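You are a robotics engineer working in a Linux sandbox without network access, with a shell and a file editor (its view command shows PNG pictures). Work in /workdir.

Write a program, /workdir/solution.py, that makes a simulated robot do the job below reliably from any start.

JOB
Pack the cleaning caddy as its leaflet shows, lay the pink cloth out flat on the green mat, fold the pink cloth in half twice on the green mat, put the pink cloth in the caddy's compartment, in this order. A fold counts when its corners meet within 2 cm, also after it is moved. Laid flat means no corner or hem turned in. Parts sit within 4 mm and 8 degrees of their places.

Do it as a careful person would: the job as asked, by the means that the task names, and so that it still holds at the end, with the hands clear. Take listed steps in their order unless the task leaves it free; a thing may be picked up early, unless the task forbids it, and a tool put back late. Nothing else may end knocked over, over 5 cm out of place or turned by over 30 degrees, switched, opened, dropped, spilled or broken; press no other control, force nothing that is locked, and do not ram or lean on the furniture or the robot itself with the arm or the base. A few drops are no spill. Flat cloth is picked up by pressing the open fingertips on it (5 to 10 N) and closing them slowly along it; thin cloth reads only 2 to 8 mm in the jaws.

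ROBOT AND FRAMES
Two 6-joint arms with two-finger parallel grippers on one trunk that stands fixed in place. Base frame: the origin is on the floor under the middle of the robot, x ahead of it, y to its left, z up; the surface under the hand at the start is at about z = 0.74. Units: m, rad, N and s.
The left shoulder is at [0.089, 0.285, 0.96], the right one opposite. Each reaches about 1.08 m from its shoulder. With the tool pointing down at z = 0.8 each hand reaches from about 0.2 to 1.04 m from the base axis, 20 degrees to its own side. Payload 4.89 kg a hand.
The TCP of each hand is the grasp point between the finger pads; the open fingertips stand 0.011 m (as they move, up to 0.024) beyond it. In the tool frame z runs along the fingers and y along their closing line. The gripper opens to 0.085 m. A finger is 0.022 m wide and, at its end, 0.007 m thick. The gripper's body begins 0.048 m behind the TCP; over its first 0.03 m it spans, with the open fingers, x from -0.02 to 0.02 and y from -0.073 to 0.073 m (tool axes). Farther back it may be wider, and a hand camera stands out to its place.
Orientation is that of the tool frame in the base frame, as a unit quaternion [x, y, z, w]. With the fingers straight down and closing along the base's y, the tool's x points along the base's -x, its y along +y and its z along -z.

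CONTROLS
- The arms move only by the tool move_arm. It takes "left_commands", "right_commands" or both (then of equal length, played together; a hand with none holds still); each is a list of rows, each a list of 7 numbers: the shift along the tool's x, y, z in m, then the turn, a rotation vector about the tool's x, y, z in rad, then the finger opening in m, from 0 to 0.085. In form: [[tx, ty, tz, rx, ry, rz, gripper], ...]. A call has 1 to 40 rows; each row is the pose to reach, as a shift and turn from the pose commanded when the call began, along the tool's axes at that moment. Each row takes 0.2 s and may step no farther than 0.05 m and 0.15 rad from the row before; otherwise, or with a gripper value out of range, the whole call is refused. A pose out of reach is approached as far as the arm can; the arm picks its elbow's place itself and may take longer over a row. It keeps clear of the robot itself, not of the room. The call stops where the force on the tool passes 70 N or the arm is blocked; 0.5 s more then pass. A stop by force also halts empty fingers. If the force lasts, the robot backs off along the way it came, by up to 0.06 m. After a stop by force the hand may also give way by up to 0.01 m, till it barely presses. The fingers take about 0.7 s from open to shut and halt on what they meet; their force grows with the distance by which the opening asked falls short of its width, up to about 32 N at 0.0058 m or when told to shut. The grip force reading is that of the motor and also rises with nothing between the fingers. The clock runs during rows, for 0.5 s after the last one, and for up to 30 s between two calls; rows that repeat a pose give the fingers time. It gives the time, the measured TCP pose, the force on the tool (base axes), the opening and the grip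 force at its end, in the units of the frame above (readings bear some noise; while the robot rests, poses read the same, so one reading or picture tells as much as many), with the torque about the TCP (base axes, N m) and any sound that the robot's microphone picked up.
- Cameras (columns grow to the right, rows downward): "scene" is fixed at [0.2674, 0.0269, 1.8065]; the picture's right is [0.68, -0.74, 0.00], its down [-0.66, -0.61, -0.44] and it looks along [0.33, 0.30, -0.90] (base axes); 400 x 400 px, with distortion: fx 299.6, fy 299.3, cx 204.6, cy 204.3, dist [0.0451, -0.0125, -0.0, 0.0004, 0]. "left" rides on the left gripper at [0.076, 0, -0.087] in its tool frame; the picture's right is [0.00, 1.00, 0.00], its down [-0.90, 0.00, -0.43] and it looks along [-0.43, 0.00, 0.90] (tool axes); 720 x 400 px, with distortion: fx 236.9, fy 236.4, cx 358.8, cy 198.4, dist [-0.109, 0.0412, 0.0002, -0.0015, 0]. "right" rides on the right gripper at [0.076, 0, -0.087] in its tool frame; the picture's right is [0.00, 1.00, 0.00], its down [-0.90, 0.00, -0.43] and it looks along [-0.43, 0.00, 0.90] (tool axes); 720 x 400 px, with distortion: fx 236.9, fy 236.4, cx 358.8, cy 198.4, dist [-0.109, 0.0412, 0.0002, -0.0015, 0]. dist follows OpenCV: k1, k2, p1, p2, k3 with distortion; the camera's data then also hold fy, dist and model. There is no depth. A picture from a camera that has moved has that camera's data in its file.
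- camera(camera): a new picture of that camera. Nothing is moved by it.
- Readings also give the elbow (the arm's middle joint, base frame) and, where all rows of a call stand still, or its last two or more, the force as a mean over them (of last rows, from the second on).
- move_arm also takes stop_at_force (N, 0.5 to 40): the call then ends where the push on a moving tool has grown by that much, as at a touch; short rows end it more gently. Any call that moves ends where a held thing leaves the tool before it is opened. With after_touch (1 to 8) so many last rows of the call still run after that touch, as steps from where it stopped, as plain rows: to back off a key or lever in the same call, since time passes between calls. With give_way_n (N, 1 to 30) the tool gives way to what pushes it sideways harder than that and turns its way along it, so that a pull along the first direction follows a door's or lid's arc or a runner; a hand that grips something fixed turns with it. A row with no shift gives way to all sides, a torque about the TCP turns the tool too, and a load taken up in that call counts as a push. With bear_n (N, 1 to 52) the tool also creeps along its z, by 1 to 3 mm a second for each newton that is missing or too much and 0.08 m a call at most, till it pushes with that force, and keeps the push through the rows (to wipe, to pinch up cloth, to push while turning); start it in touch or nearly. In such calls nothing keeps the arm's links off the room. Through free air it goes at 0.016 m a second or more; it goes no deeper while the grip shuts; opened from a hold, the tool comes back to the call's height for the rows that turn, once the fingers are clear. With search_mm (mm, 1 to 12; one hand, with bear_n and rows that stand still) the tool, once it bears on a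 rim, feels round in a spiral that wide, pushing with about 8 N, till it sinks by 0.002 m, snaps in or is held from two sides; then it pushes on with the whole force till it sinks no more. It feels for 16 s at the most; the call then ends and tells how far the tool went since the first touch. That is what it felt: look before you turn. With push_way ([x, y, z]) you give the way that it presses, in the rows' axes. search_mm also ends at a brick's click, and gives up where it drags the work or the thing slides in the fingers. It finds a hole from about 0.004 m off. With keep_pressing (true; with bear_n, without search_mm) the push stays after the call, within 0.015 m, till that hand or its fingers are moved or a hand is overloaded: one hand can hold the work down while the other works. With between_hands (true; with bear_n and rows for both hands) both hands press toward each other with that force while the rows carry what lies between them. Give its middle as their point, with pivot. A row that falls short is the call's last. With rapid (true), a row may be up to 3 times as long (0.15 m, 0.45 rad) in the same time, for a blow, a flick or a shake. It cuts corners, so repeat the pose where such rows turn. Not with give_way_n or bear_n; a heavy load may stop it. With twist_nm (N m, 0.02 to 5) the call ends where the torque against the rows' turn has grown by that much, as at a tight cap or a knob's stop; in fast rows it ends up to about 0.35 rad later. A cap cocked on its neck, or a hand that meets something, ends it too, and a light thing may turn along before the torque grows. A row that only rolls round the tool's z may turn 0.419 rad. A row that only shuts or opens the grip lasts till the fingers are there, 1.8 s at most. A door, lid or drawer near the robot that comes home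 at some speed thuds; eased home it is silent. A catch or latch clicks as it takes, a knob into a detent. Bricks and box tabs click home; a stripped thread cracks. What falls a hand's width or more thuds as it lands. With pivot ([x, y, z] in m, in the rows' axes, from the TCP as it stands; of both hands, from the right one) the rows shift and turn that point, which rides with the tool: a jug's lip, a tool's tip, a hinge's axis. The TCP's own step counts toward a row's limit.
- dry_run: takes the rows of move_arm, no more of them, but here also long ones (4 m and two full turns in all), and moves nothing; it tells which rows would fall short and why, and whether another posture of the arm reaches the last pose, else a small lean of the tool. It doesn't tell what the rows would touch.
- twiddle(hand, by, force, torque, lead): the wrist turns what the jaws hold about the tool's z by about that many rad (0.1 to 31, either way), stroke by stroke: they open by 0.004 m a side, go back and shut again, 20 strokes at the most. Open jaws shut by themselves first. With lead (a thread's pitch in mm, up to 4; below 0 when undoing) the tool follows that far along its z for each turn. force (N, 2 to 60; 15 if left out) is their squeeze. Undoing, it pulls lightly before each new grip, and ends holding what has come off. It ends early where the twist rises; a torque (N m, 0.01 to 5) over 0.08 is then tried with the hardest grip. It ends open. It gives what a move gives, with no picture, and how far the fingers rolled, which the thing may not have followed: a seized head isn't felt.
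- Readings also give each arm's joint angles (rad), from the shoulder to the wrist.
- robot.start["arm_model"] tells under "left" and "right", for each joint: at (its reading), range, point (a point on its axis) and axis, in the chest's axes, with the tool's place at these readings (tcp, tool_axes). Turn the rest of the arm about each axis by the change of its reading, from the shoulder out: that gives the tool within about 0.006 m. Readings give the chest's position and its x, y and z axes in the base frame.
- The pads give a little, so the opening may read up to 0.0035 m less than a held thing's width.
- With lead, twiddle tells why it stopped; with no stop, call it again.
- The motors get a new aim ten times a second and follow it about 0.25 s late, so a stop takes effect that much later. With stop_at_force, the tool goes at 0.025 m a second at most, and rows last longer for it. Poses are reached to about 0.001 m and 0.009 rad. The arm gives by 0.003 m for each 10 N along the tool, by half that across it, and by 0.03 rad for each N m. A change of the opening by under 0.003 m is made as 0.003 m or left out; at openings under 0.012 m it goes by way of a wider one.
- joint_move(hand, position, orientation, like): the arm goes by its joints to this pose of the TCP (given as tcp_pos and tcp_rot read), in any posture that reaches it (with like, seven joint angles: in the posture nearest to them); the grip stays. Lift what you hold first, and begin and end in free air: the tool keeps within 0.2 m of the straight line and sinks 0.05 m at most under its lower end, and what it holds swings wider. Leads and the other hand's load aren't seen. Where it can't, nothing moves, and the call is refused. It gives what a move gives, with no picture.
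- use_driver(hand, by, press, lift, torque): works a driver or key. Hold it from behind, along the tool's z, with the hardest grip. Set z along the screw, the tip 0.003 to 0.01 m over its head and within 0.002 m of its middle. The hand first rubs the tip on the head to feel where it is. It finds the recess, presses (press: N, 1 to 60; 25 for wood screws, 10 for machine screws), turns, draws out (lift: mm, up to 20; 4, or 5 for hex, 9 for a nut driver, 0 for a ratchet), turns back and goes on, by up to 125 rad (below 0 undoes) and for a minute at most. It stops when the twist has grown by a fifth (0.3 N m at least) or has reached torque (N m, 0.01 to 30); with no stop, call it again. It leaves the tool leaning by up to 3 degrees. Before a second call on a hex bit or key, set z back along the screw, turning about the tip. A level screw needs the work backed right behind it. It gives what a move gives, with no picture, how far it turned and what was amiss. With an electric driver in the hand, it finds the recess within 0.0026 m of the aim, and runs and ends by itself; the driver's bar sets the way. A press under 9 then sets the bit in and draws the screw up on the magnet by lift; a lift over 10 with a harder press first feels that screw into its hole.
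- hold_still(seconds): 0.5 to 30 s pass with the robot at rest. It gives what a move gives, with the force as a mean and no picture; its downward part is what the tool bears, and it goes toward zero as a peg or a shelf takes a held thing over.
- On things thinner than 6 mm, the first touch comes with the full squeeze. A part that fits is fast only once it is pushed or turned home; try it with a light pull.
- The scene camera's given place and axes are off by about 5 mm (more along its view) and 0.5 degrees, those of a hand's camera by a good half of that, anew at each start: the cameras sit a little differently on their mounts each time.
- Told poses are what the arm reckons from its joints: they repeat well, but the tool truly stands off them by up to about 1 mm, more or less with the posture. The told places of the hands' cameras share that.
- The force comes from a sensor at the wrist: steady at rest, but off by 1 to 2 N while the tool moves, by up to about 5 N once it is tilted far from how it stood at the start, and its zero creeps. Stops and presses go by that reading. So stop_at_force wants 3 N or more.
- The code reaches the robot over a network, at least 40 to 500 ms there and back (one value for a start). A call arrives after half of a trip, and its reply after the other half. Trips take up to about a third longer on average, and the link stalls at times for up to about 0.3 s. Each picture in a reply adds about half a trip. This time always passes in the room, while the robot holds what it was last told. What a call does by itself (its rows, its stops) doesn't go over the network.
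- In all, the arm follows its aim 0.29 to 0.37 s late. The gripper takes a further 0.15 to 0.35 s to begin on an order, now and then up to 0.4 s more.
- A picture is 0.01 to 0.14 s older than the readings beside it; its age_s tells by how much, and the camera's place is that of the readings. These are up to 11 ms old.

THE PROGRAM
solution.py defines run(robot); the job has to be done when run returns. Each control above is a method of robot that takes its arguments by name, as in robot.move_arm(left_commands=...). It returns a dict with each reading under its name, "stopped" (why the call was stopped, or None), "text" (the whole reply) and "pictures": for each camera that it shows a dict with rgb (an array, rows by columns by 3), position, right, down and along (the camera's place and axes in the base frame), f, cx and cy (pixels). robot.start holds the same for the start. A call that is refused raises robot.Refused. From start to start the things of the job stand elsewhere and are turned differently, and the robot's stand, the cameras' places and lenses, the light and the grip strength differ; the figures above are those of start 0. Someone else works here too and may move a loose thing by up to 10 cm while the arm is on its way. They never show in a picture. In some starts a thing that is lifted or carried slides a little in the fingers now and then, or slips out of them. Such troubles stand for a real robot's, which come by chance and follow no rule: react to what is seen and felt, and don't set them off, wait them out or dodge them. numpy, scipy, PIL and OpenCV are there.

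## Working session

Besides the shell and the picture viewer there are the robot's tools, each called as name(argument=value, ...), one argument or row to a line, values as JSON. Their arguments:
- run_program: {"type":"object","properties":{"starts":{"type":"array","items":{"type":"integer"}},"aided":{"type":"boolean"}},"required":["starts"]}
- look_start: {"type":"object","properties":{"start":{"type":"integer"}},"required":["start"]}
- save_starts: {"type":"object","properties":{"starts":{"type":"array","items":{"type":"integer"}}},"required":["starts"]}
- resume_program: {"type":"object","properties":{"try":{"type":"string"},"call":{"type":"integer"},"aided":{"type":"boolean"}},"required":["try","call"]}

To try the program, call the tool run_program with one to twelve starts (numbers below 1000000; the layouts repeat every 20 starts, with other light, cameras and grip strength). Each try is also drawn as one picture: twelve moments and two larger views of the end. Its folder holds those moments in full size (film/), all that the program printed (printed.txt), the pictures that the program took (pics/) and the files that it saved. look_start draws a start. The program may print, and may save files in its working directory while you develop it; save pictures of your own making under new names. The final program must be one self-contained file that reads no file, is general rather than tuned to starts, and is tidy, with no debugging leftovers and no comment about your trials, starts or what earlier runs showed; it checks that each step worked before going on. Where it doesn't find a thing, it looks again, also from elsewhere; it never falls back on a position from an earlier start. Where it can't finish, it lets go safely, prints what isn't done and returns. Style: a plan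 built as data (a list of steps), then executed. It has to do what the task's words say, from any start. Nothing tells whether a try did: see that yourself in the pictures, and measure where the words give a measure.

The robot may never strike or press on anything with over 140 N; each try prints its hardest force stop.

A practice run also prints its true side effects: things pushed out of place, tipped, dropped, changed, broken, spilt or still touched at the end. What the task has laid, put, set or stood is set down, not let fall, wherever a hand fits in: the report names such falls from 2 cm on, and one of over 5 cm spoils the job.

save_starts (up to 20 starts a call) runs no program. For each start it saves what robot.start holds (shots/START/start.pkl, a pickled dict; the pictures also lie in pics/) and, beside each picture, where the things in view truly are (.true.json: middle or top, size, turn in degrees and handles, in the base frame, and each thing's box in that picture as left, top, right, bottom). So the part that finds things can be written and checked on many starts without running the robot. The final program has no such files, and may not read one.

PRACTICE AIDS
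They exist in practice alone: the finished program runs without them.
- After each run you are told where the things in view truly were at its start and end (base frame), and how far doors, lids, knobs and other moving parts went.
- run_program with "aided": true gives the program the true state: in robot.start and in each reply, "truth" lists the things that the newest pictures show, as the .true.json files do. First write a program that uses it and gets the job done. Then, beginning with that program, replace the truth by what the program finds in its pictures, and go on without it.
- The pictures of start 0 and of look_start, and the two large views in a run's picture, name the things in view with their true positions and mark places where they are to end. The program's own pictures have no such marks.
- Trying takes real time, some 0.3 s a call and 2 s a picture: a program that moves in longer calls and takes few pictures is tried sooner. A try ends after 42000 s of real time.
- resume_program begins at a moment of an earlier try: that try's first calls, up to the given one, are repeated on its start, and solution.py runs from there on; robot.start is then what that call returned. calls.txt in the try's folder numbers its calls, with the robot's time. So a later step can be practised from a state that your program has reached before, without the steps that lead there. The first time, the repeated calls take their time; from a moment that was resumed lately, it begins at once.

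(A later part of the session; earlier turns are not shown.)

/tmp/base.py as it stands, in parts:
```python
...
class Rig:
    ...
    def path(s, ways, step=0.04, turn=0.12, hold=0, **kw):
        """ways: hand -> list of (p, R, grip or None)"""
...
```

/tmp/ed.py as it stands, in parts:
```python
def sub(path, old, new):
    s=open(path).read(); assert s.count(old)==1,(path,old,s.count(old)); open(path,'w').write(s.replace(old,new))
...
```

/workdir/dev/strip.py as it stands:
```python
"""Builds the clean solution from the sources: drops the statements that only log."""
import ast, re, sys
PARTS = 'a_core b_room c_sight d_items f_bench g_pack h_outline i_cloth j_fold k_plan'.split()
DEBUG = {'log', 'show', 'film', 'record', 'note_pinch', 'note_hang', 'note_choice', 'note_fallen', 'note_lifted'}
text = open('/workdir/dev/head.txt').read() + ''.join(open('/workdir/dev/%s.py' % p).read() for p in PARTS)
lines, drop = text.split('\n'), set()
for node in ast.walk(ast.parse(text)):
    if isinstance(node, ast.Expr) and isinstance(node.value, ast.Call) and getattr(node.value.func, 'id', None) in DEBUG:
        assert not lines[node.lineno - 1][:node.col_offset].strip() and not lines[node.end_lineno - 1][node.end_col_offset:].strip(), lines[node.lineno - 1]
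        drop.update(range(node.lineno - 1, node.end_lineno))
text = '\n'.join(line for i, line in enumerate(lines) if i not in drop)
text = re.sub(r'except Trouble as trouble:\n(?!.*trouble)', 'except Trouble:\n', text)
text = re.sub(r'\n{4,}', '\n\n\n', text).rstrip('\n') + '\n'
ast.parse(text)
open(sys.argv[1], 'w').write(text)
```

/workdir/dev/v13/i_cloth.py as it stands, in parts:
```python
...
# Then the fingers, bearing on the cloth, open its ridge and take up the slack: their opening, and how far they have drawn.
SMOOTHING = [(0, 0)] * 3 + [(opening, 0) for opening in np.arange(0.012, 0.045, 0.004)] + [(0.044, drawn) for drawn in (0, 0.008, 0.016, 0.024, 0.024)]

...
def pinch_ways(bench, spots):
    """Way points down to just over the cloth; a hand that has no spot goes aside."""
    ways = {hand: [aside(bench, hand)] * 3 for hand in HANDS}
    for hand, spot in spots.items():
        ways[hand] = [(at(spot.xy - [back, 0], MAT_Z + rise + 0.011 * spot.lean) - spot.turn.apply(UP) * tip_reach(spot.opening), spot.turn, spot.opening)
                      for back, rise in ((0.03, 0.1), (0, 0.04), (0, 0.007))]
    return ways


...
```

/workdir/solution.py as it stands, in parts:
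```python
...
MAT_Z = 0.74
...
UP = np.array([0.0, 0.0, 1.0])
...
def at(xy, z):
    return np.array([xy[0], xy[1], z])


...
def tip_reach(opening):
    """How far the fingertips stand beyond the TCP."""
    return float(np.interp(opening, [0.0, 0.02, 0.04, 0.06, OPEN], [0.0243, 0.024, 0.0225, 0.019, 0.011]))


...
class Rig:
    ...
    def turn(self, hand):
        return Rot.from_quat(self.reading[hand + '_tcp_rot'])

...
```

```bash
sed -n 1500,1860p /tmp/clean.py
```

```text
    """The corners that are turned in: where the outline ends there, the direction out and the depth that is missing."""
    frame, _ = outline.frame()
    outs = [unit(corner - outline.middle) for corner in frame]
    depths = [((corner - outline.line) @ out).min() for corner, out in zip(frame, outs)]
    return [(corner - depth * out, out, depth) for corner, out, depth in zip(frame, outs, depths) if depth > 0.006]


def stroke(bench, ends, lack):
    """Draws the rucks out of a line of the cloth, under the fingers of both hands; the tools lean apart if they need room."""
    rig, out, plans = bench.rig, unit(ends[0] - ends[1]), []
    for lean, yaw, sides in itertools.product((0.0, 0.35), (0.0, 1.57), ((1, -1), (-1, 1))):
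        ways, drawn = {}, {}
        for hand, side in zip(HANDS, sides):
            turn = Rot.from_euler('x', -SIDE[hand] * lean) * down(-SIDE[hand] * yaw)
            poses = [tip_pose(rig, hand, at(ends.mean(0) + side * out * length / 2, MAT_Z + rise), turn, 0.016) for length, rise in
                     [(CLOTH - lack - 0.075, rise) for rise in (0.09, 0.04, 0.009 + 0.02 * lean)] + [(CLOTH - 0.061, 0.009 + 0.02 * lean)]]
            ways[hand], drawn[hand] = poses[:3], poses[2:3] * 4 + poses[3:] * 2
        gap = min(leeway(bench, {hand: ways[hand] + drawn[hand] for hand in HANDS}, transit=False), 0.012)
        plans.append((gap - 0.004 * lean - 0.001 * abs(yaw - 1.57 * abs(out[0])), ways, drawn))
    gap, ways, drawn = max(plans, key=lambda plan: plan[0])
    if gap > 0:
        part_hands(bench, ways)
        rig.follow(drawn, step=0.008, bear_n=4)
        lift_off(rig, HANDS)


def best_hand(bench, out, stations, lean=0.0):
    """The hand that can best lead its fingers, parted along `out`, through these (place, height, opening), and its way."""
    plans = []
    for hand, side in itertools.product(HANDS, (1, -1)):
        yaw = wrap(angle_of(out) + side * np.pi / 2)
        turn = Rot.from_rotvec(lean * np.cross(UP, at(out, 0))) * down(yaw)
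        way = [(at(xy, MAT_Z + rise) - turn.apply(UP) * tip_reach(opening), turn, opening) for xy, rise, opening in stations]
        if wrist_allows(hand, yaw):
            gap = leeway(bench, {hand: way, OTHER[hand]: [aside(bench, OTHER[hand])] * len(way)}, transit=False)
            plans.append((min(gap, 0.005) - 0.001 * abs(yaw), hand, way))
    gap, hand, way = max(plans, key=lambda plan: plan[0])
    return (hand, way) if gap > -0.005 else (None, None)


def brush(bench, edge, out, depth):
    """Turns out what lies turned in on top at this edge: one finger pins the cloth while the other sweeps outward."""
    rig, pin = bench.rig, edge - out * (depth + 0.028)
    openings = np.arange(0.012, min(1.7 * depth + 0.045, 0.08), 0.005)
    stations = [(0.1, openings[0]), (0.04, openings[0])] + [(0.009, opening) for opening in openings]
    hand, way = best_hand(bench, out, [(pin + out * opening / 2, rise, opening) for rise, opening in stations], -0.02)
    if hand:
        part_hands(bench, {hand: way[:3], OTHER[hand]: [aside(bench, OTHER[hand])] * 3})
        rig.follow({hand: way[2:3] * 2 + [pose for pose in way[2:] + way[-1:] for _ in range(2)]}, bear_n=5)
        lift_off(rig, [hand])


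def touch_up(bench, outline, touches, stubborn):
    """Works on a cloth that is nearly flat without lifting it. Tells whether there was such work.

    Short lines are stroked. Corners that stay turned in are brushed: small ones at once, large ones if they are `stubborn`.
    """
    lines, corners, share = short_lines(outline), cut_corners(outline), outline.area / CLOTH ** 2
    large = any(depth > 0.016 for _, _, depth in corners)
    may_stroke = lines and share > 0.9 and not large and touches.count(stroke) < 2
    may_brush = corners and (stubborn if large else share > 0.93) and brush not in touches
    if not may_stroke and not may_brush:
        return False
    routine, jobs = (brush, corners) if may_brush and (touches or not may_stroke) else (stroke, lines)
    touches.append(routine)
    for job in jobs:
        try:
            routine(bench, *job)
        except Trouble:
            lay_down(bench)
    return True


def shortfalls(corners):
    """For each corner, by how much its distances to the other three fall short of the flat cloth's."""
    return sum(np.maximum(full - np.linalg.norm(corners - np.roll(corners, k, 0), axis=1), 0) for k, full in ((1, CLOTH), (2, DIAGONAL), (3, CLOTH)))


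def flatness(outline):
    """By how much the outline misses that of the flat cloth, at its worst."""
    frame, stray = outline.frame()
    sides = np.linalg.norm(frame - np.roll(frame, 1, 0), axis=1)
    return max(1.25 * stray, np.abs(sides - CLOTH).max(), CLOTH - outline.area / CLOTH)


def corner_beliefs(outline, tips, releases):
    """How surely each tip is one of the cloth's own corners: by its shape, and by how the cloth last hung."""
    places, angles = np.array([tip.xy for tip in tips]), np.degrees([tip.angle for tip in tips])
    beliefs = np.interp(np.linalg.norm(places - outline.middle, axis=1), [0.08, 0.17], [0.4, 0.75])
    if outline.area > 0.78 * CLOTH ** 2:
        corners = outline.corners()
        lacks = shortfalls(corners)
        distances = np.linalg.norm(places[:, None] - corners, axis=-1)
        beliefs = np.interp(lacks - lacks.min(), [0, 0.08], [0.95, 0.45])[distances.argmin(1)] * np.where(distances.min(1) < 0.025, 1, 0.2)
        for release in releases:
            beliefs[np.linalg.norm(places - release.xy, axis=1) < 0.06] *= 0.6 + 0.4 * release.belief
    elif releases:
        offsets, single = places - releases[0].xy, len(releases) == 1
        drops = np.linalg.norm(offsets, axis=1) if single else np.abs(cross2(unit(releases[1].xy - releases[0].xy), offsets))
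        beliefs += np.interp(drops.max() - drops, [0.025, 0.06], [1, 0]) * np.interp(drops, [0.17, 0.24], [0, 1]) * (0.95 - beliefs)
        for release in releases:
            near = np.linalg.norm(places - release.xy, axis=1) < 0.05
            beliefs[near] = np.interp(drops.max(), [0.3, 0.345], [0.2, 0.9]) if single else 0.3 + 0.45 * release.belief
    return beliefs * np.interp(angles, [55, 80, 96, 106, 125, 150], [0.85, 1, 1, 0.5, 0.15, 0])


def spread_worth(outline, first, second, belief, other_belief):
    """The chance of a gain from lifting the cloth by a believed corner and a second point of the outline."""
    chord, share = second.xy - first.xy, outline.area / CLOTH ** 2
    span = np.linalg.norm(chord)
    longest = outline.line[np.argmax(np.linalg.norm(outline.line - first.xy, axis=1))] - first.xy
    diagonal = unit(longest) if np.linalg.norm(longest) > 0.34 else -first.out
    slant, other_slant = np.degrees(np.arccos(np.clip([unit(chord) @ diagonal, unit(chord) @ second.out], -1, 1)))
    neighbour = (other_belief * np.interp(span, [0.245, 0.278, 0.305, 0.32], [0, 1, 1, 0]) * np.interp(share, [0.45, 0.62], [0.4, 1])
                 * np.interp([slant, other_slant], [15, 33, 57, 75], [0, 1, 1, 0]).prod())
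    flank = (np.interp(span, [0.18, 0.25, 0.325, 0.35], [0, 0.55, 0.55, 0]) * np.interp(slant, [5, 16, 35, 55, 70], [0, 0.8, 1, 1, 0])
             * np.interp(np.degrees(second.angle), [140, 175], [1, 0.9]) * np.interp(np.linalg.norm(longest), [0.3, 0.345], [0.4, 1])
             * np.interp(share, [0.6, 0.75], [1, 0.6]) * np.interp(np.linalg.norm(longest - chord), [0.05, 0.09], [0, 1]))
    if 0.42 < share < 0.55 and slant > 40 and np.linalg.norm(longest) > 0.38:
        return 0.0
    backward = abs(angle_of(first.xy + chord / 2 - outline.middle)) > 1.95
    return belief * max(neighbour, flank) * (0.6 if backward and share > 0.78 else 1)


def next_move(bench, outline, releases, afresh, turn_over):
    """The most promising move that the arms can make: its routine, its plan and the belief in each hand's tip."""
    tips = outline.tips()
    beliefs = corner_beliefs(outline, tips, releases)
    anchor = releases[0].xy if len(releases) == 1 else outline.middle
    remoteness = np.array([np.linalg.norm(tip.xy - anchor) for tip in tips])
    choices = [(0.17 + 0.1 * beliefs[i] - 0.4 * (remoteness.max() - remoteness[i]) - 0.01 * tip.angle, (i,)) for i, tip in enumerate(tips)]
    if not afresh:
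        choices += [(spread_worth(outline, tips[i], tips[j], beliefs[i], beliefs[j]), (i, j))
                    for i, j in itertools.permutations(range(len(tips)), 2)]
    for rank, (worth, taken) in enumerate(sorted(choices, reverse=True)):
        chosen = [tips[i] for i in taken]
        plan = plan_pick(bench, *chosen) if len(taken) == 1 else plan_spread(bench, outline, *chosen, turn_over)
        if plan:
            held = {hand: beliefs[min(taken, key=lambda i: np.linalg.norm(tips[i].xy - spot.xy))] for hand, spot in plan[0].items()}
            return (pick_and_trail if len(taken) == 1 else spread), plan, held
        plan = plan_shove(bench, outline) if rank == (6 if outline.area > 0.78 * CLOTH ** 2 else 0) else None
        if plan:
            return shove, plan, {}
    raise Trouble('no part of the cloth is within reach')


def lay_flat(bench):
    """Lifts and lays the cloth till it lies flat: what hangs lowest is a corner, and two neighbouring corners open it.

    A corner that neither hanging nor brushing opens is caught underneath; the cloth is then turned over to bring it on top.
    """
    releases, touches, stubborn, turned = [Release(xy, 0.5) for xy in bench.let_go_at.values()], [], False, False
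    idle, best = (4, CLOTH ** 2) if bench.folds and not releases else (0, 0.0)
    bench.folds, bench.let_go_at = 0, {}
    for _ in range(ROUNDS):
        outline = bench.cloth = see_cloth(bench)
        nearly = outline.area > 0.76 * CLOTH ** 2 and outline.frame()[1] < 0.05
        if nearly and outline.area > 0.93 * CLOTH ** 2:
            outline = bench.cloth = see_cloth(bench, outline.middle + [0.015, 0], 0.34)
        if flatness(outline) < 0.007 + 0.0015 * len(touches):
            return
        if nearly and touch_up(bench, outline, touches, stubborn):
            continue
        stubborn = nearly and bool(cut_corners(outline))
        turned = stubborn and brush in touches and not turned
        idle = 0 if outline.area > best + 0.004 else idle + 1
        best = max(best, outline.area)
        routine, plan, held = next_move(bench, outline, releases, idle >= (2 if best < 0.7 * CLOTH ** 2 else 6), turned)
        try:
            places = routine(bench, *plan)
        except Trouble:
            places = lay_down(bench)
        releases, touches = [Release(xy, 0 if turned else held.get(hand, 0.5)) for hand, xy in places.items()], []
        if len(places) < 2:
            best = 0.0
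    raise Trouble('the cloth does not come to lie flat')


# ---------------------------------------------------------------- folding and stowing

# The stations of the first fold: the hanging hems graze the mat and are swept back before any weight comes on them.
DRAPING = (0.28, 0.17, 0), (0.27, 0.143, 0), (0.19, 0.118, 0), (0.12, 0.085, 0), (0.03, 0.017, 0.5), (0, 0.014, 0.5)

# The stations of the second fold: the halves are lowered in front of the bench and drawn up over its edge.
COMBING = (0.2, 0.17, 0), (0.2, 0.07, 0.7), (0.1, 0.035, 0.7), (0, 0.016, 0.7)


def framed(outline, toward):
    """The fitted corners, so ordered that the last two lie toward this direction, and how far the outline strays."""
    corners, stray = outline.frame()
    first = np.argmin((corners + np.roll(corners, -1, 0)) @ toward)
    return np.roll(corners, -first, 0), stray


def see_folded(bench, near, floor=MAT_Z, allowed=0.012):
    """Looks at the cloth from close by and checks that it has the shape that its folds so far should give it."""
    outline = bench.cloth = see_cloth(bench, near, 0.28, floor + 0.004 * bench.folds, -np.pi / 2 if bench.folds == 1 else 0.0)
    corners, stray = framed(outline, heading(0))
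    sides = np.linalg.norm(corners - np.roll(corners, -1, 0), axis=1)
    if max(stray, np.abs(sides - 1.01 * CLOTH / np.array([2, bench.folds] * 2)).max()) > allowed:
        raise Rumpled('the fold is not neat')


def plan_drape(bench, end):
    """How both hands can pinch a middle line of the cloth, lift it and lay it down leftward, with the fold at `end`."""
    rig, plans, way = bench.rig, [], heading(np.pi / 2)
    corners, _ = framed(bench.cloth, heading(0))
    edges = (corners + np.roll(corners, -1, 0)) / 2
    for (left, right), flips in itertools.product((edges[[3, 1]], edges[[2, 0]]), itertools.product((0, np.pi), repeat=2)):
        middle, across, half = (left + right) / 2, unit(left - right), np.linalg.norm(left - right) / 2 - 0.018
        spots = {hand: Spot(middle + half * SIDE[hand] * across, SIDE[hand] * across, flip, 0.04) for hand, flip in zip(HANDS, flips)}
        swing, ways = -angle_of(across), {}
        if not all(wrist_allows(hand, spot.yaw, spot.yaw + swing) for hand, spot in spots.items()):
            continue
        for hand, spot in spots.items():
            ways[hand] = [tip_pose(rig, hand, at(middle + share * (end - DRAPING[0][0] * way - middle)
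                                                 + half * SIDE[hand] * heading((share - 1) * swing), MAT_Z + 0.17),
                                   down(spot.yaw + share * swing)) for share in np.linspace(0, 1, 2 + int(abs(swing) / 0.28))[:-1]]
            ways[hand] += laying_way(rig, hand, end + [half * SIDE[hand], 0], way, down(spot.yaw + swing), DRAPING)
        gap = leeway(bench, {hand: approach + ways[hand] for hand, approach in pinch_ways(bench, spots).items()})
        if gap > -0.01:
            plans.append((min(gap, 0.005) - 0.001 * (abs(swing) + sum(abs(spot.yaw) for spot in spots.values())), spots, ways))
    if not plans:
        raise Rumpled('the middle of the cloth is out of reach')
    return max(plans, key=lambda plan: plan[0])[1:]


def fold_once(bench):
    """Lifts the cloth by its middle line, so that its halves hang together, and lays them down with the fold on the left."""
    rig, zone = bench.rig, bench.zone
    end = np.array([zone.front + 0.16, np.clip(0.08, zone.right + 0.3, zone.left - 0.12)])
    spots, ways = plan_drape(bench, end)
    bench.folds = 1
    pinch(bench, spots)
    carry(rig, {hand: ways[hand][:1 - len(DRAPING)] for hand in HANDS}, step=0.03, rest=4)
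    carry(rig, {hand: ways[hand][1 - len(DRAPING):] for hand in HANDS}, step=0.025, rest=1)
    let_go(rig, HANDS, 0.025)
    see_folded(bench, end - [0, 0.065])


def pat_corners(bench):
    """Presses down the corners of the twice folded cloth, which may be curled up; the fingers come over them from inside."""
    rig, corner = bench.rig, framed(bench.cloth, heading(0))[0][1]
    out = unit(corner - bench.cloth.middle)
    hand, way = best_hand(bench, out, [(corner - back * out, rise, 0.014) for back, rise in ((0.045, 0.1), (0.045, 0.014), (0.02, 0.014))])
    if hand:
        part_hands(bench, {hand: way[:2], OTHER[hand]: [aside(bench, OTHER[hand])] * 2})
        rig.follow({hand: way[2:]}, step=0.01)
        rig.follow({hand: way[2:]}, rest=12, bear_n=7)
        lift_off(rig, [hand])


def fold_again(bench):
    """Lifts the strip by its middle and draws the hanging halves up over the bench's front edge, which combs them together.

    On the open side the fingers lean onto the hems, so that the lower ply comes along.
    """
    rig, way, ways = bench.rig, heading(0), {}
    corners, _ = framed(bench.cloth, way)
    closed, opened = (corners[0] + corners[3]) / 2, (corners[1] + corners[2]) / 2
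    across = unit(closed - opened)
    spots = {'left': Spot(closed - 0.014 * across, across, np.pi, 0.045), 'right': Spot(opened + 0.015 * across, -across, np.pi, 0.045, 0.25)}
    half, middle = np.linalg.norm(spots['left'].xy - spots['right'].xy) / 2 - 0.001, (spots['left'].xy + spots['right'].xy) / 2
    end, square = np.array([bench.zone.front + 0.15, middle[1]]), Rot.from_euler('z', np.pi / 2 - angle_of(across))
    for hand, spot in spots.items():
        ways[hand] = [tip_pose(rig, hand, at(middle + [0, SIDE[hand] * half], MAT_Z + 0.17), square * spot.turn)]
        ways[hand] += laying_way(rig, hand, end + [0, SIDE[hand] * half], way, square * spot.turn, COMBING)
    approach = pinch_ways(bench, spots)
    gap = leeway(bench, {hand: approach[hand] + ways[hand] for hand in HANDS}, transit=False)
    if gap < -0.01:
        raise Rumpled('the middle of the strip is out of reach')
    bench.folds = 2
    part_hands(bench, {hand: approach[hand][:1] for hand in HANDS})
    pinch(bench, spots, 12)
    carry(rig, {hand: ways[hand][:1] for hand in HANDS}, step=0.025)
    carry(rig, {hand: ways[hand][1:3] for hand in HANDS}, step=0.03, rest=2)
    carry(rig, {hand: ways[hand][3:] for hand in HANDS}, step=0.025, rest=1)
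    let_go(rig, HANDS, 0.025)
    see_folded(bench, end - 0.06 * way)
    pat_corners(bench)


def stow(bench):
    """Pinches the folded cloth by its closed corner and draws it over the rim into the compartment, corner to corner."""
    rig = bench.rig
    bench.find_caddy()
    see_folded(bench, bench.cloth.middle)
    caddy, corners = bench.caddy, bench.cloth.corners()
    corner = corners[np.argmax(corners @ heading(np.pi / 4))]
    out = unit(corner - bench.cloth.middle)
    spot = Spot(corner - 0.02 * out, out, 0, 0.05)
    middle, way = caddy.place(Caddy.COMPARTMENT), heading(caddy.yaw + np.pi / 4)
    gate = caddy.place(Caddy.COMPARTMENT + [-0.065, -0.075])
    stations = ((spot.xy + 0.015 * unit(gate - spot.xy), 0.055, spot.yaw), (gate, 0.06, (angle_of(gate - spot.xy) + spot.yaw) / 2),
                (middle + 0.02 * way, 0.045, angle_of(way)), (middle + 0.085 * way - 0.008 * heading(caddy.yaw), 0.018, angle_of(way)))
    pinch(bench, {'left': spot})
    for xy, rise, yaw in stations:
        carry(rig, {'left': [tip_pose(rig, 'left', at(xy, MAT_Z + rise), down(yaw))]}, step=0.015)
    let_go(rig, ['left'], 0.03)
    see_folded(bench, middle, Caddy.FLOOR_Z, 0.025)
    if np.abs(caddy.own(bench.cloth.line) - Caddy.COMPARTMENT).max() > Caddy.COMPARTMENT_HALF + 0.003:
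        raise Rumpled('the cloth is not inside the compartment')


# ---------------------------------------------------------------- the job

# `again` names the step to go back to after a failure; `tries` is how often the step may fail.
Step = namedtuple('Step', 'name routine arguments again tries')
LAY_FLAT = 'lay the cloth out flat'
PLAN = [
    Step('find the mat, the caddy and the items', survey, (), None, 3),
    *[Step('pack the ' + item.name, pack, (item,), None, 8) for item in ITEMS],
    Step('find room for the cloth', find_zone, (), None, 2),
    Step(LAY_FLAT, lay_flat, (), None, 3),
    Step('fold the cloth in half', fold_once, (), LAY_FLAT, 4),
    Step('fold the cloth in half again', fold_again, (), LAY_FLAT, 4),
    Step('put the cloth in the compartment', stow, (), LAY_FLAT, 4),
]


def free_hands(bench):
    """Sets down what the hands still hold and takes them clear."""
    rig = bench.rig
    if bench.zone:
        bench.let_go_at = lay_down(bench)
    elif bench.room:
        if rig.grip['left'] < rig.width('left') - 0.002:
            rig.go('left', at(rig.position('left'), MAT_Z + 0.03), step=0.005, stop_at_force=5)
        rig.fingers(['left'], [min(rig.width('left') + 0.012, OPEN)])
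        rig.follow({'left': [raised(rig, 'left', 0.95)]})


def execute(bench, plan):
    """Works through the plan. Returns the steps that are not done."""
    names, failures, index = [step.name for step in plan], dict.fromkeys(plan, 0), 0
    while index < len(plan):
        step = plan[index]
        try:
            step.routine(bench, *step.arguments)
            index += 1
        except (Trouble, bench.rig.robot.Refused) as trouble:
            print('Could not %s: %s.' % (step.name, trouble))
            free_hands(bench)
            failures[step] += 1
            index = names.index(step.again or step.name)
            if failures[step] == step.tries:
                break
    return plan[index:]


def run(robot):
    bench = Bench(Rig(robot))
    left = execute(bench, PLAN)
    if bench.zone:
        bench.rig.follow({hand: [raised(bench.rig, hand), aside(bench, hand)] for hand in HANDS})
    print('Not done: %s.' % '; '.join(step.name for step in left) if left else 'Done.')
```

```bash
cd /workdir; cat > /tmp/e.py <<'EOF'
import sys; sys.path.insert(0,'/workdir/dev')
from ed import sub
sub('/workdir/dev/i_cloth.py', "SMOOTHING = [(0, 0)] * 3 + [(opening, 0) for opening in np.arange(0.012, 0.045, 0.004)] + [(0.044, drawn) for drawn in (0, 0.008, 0.016, 0.024, 0.024)]",
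 "SMOOTHING = ([(0, 0)] * 3 + [(opening, 0) for opening in np.arange(0.012, 0.045, 0.004)]\n             + [(0.044, drawn) for drawn in (0, 0.008, 0.016, 0.024, 0.024)])")
sub('/workdir/dev/i_cloth.py', "        ways[hand] = [(at(spot.xy - [back, 0], MAT_Z + rise + 0.011 * spot.lean) - spot.turn.apply(UP) * tip_reach(spot.opening), spot.turn, spot.opening)\n",
 "        fingers = spot.turn.apply(UP) * tip_reach(spot.opening)\n        ways[hand] = [(at(spot.xy - [back, 0], MAT_Z + rise + 0.011 * spot.lean) - fingers, spot.turn, spot.opening)\n")
sub('/workdir/dev/strip.py', "text = re.sub(r'\\n{4,}'", "text = text.replace('for attempt in range(4):\\n        if stopped', 'for _ in range(4):\\n        if stopped').replace('for rank, (worth, taken)', 'for rank, (_, taken)')\ntext = re.sub(r'\\n{4,}'")
EOF
python3 /tmp/e.py; python3 dev/strip.py /workdir/solution.py; python3 dev/lint.py solution.py | tail -4; grep -n -E "\b(log|show|film|record|note_pinch|note_hang|note_choice|note_fallen|note_lifted|truth|open)\(" solution.py; python3 -m pyflakes solution.py 2>/dev/null; python3 -c "import solution"
```

```text
unused local approach in fold_again
unused globals ['pack', 'run']
unused methods []
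long lines []
```

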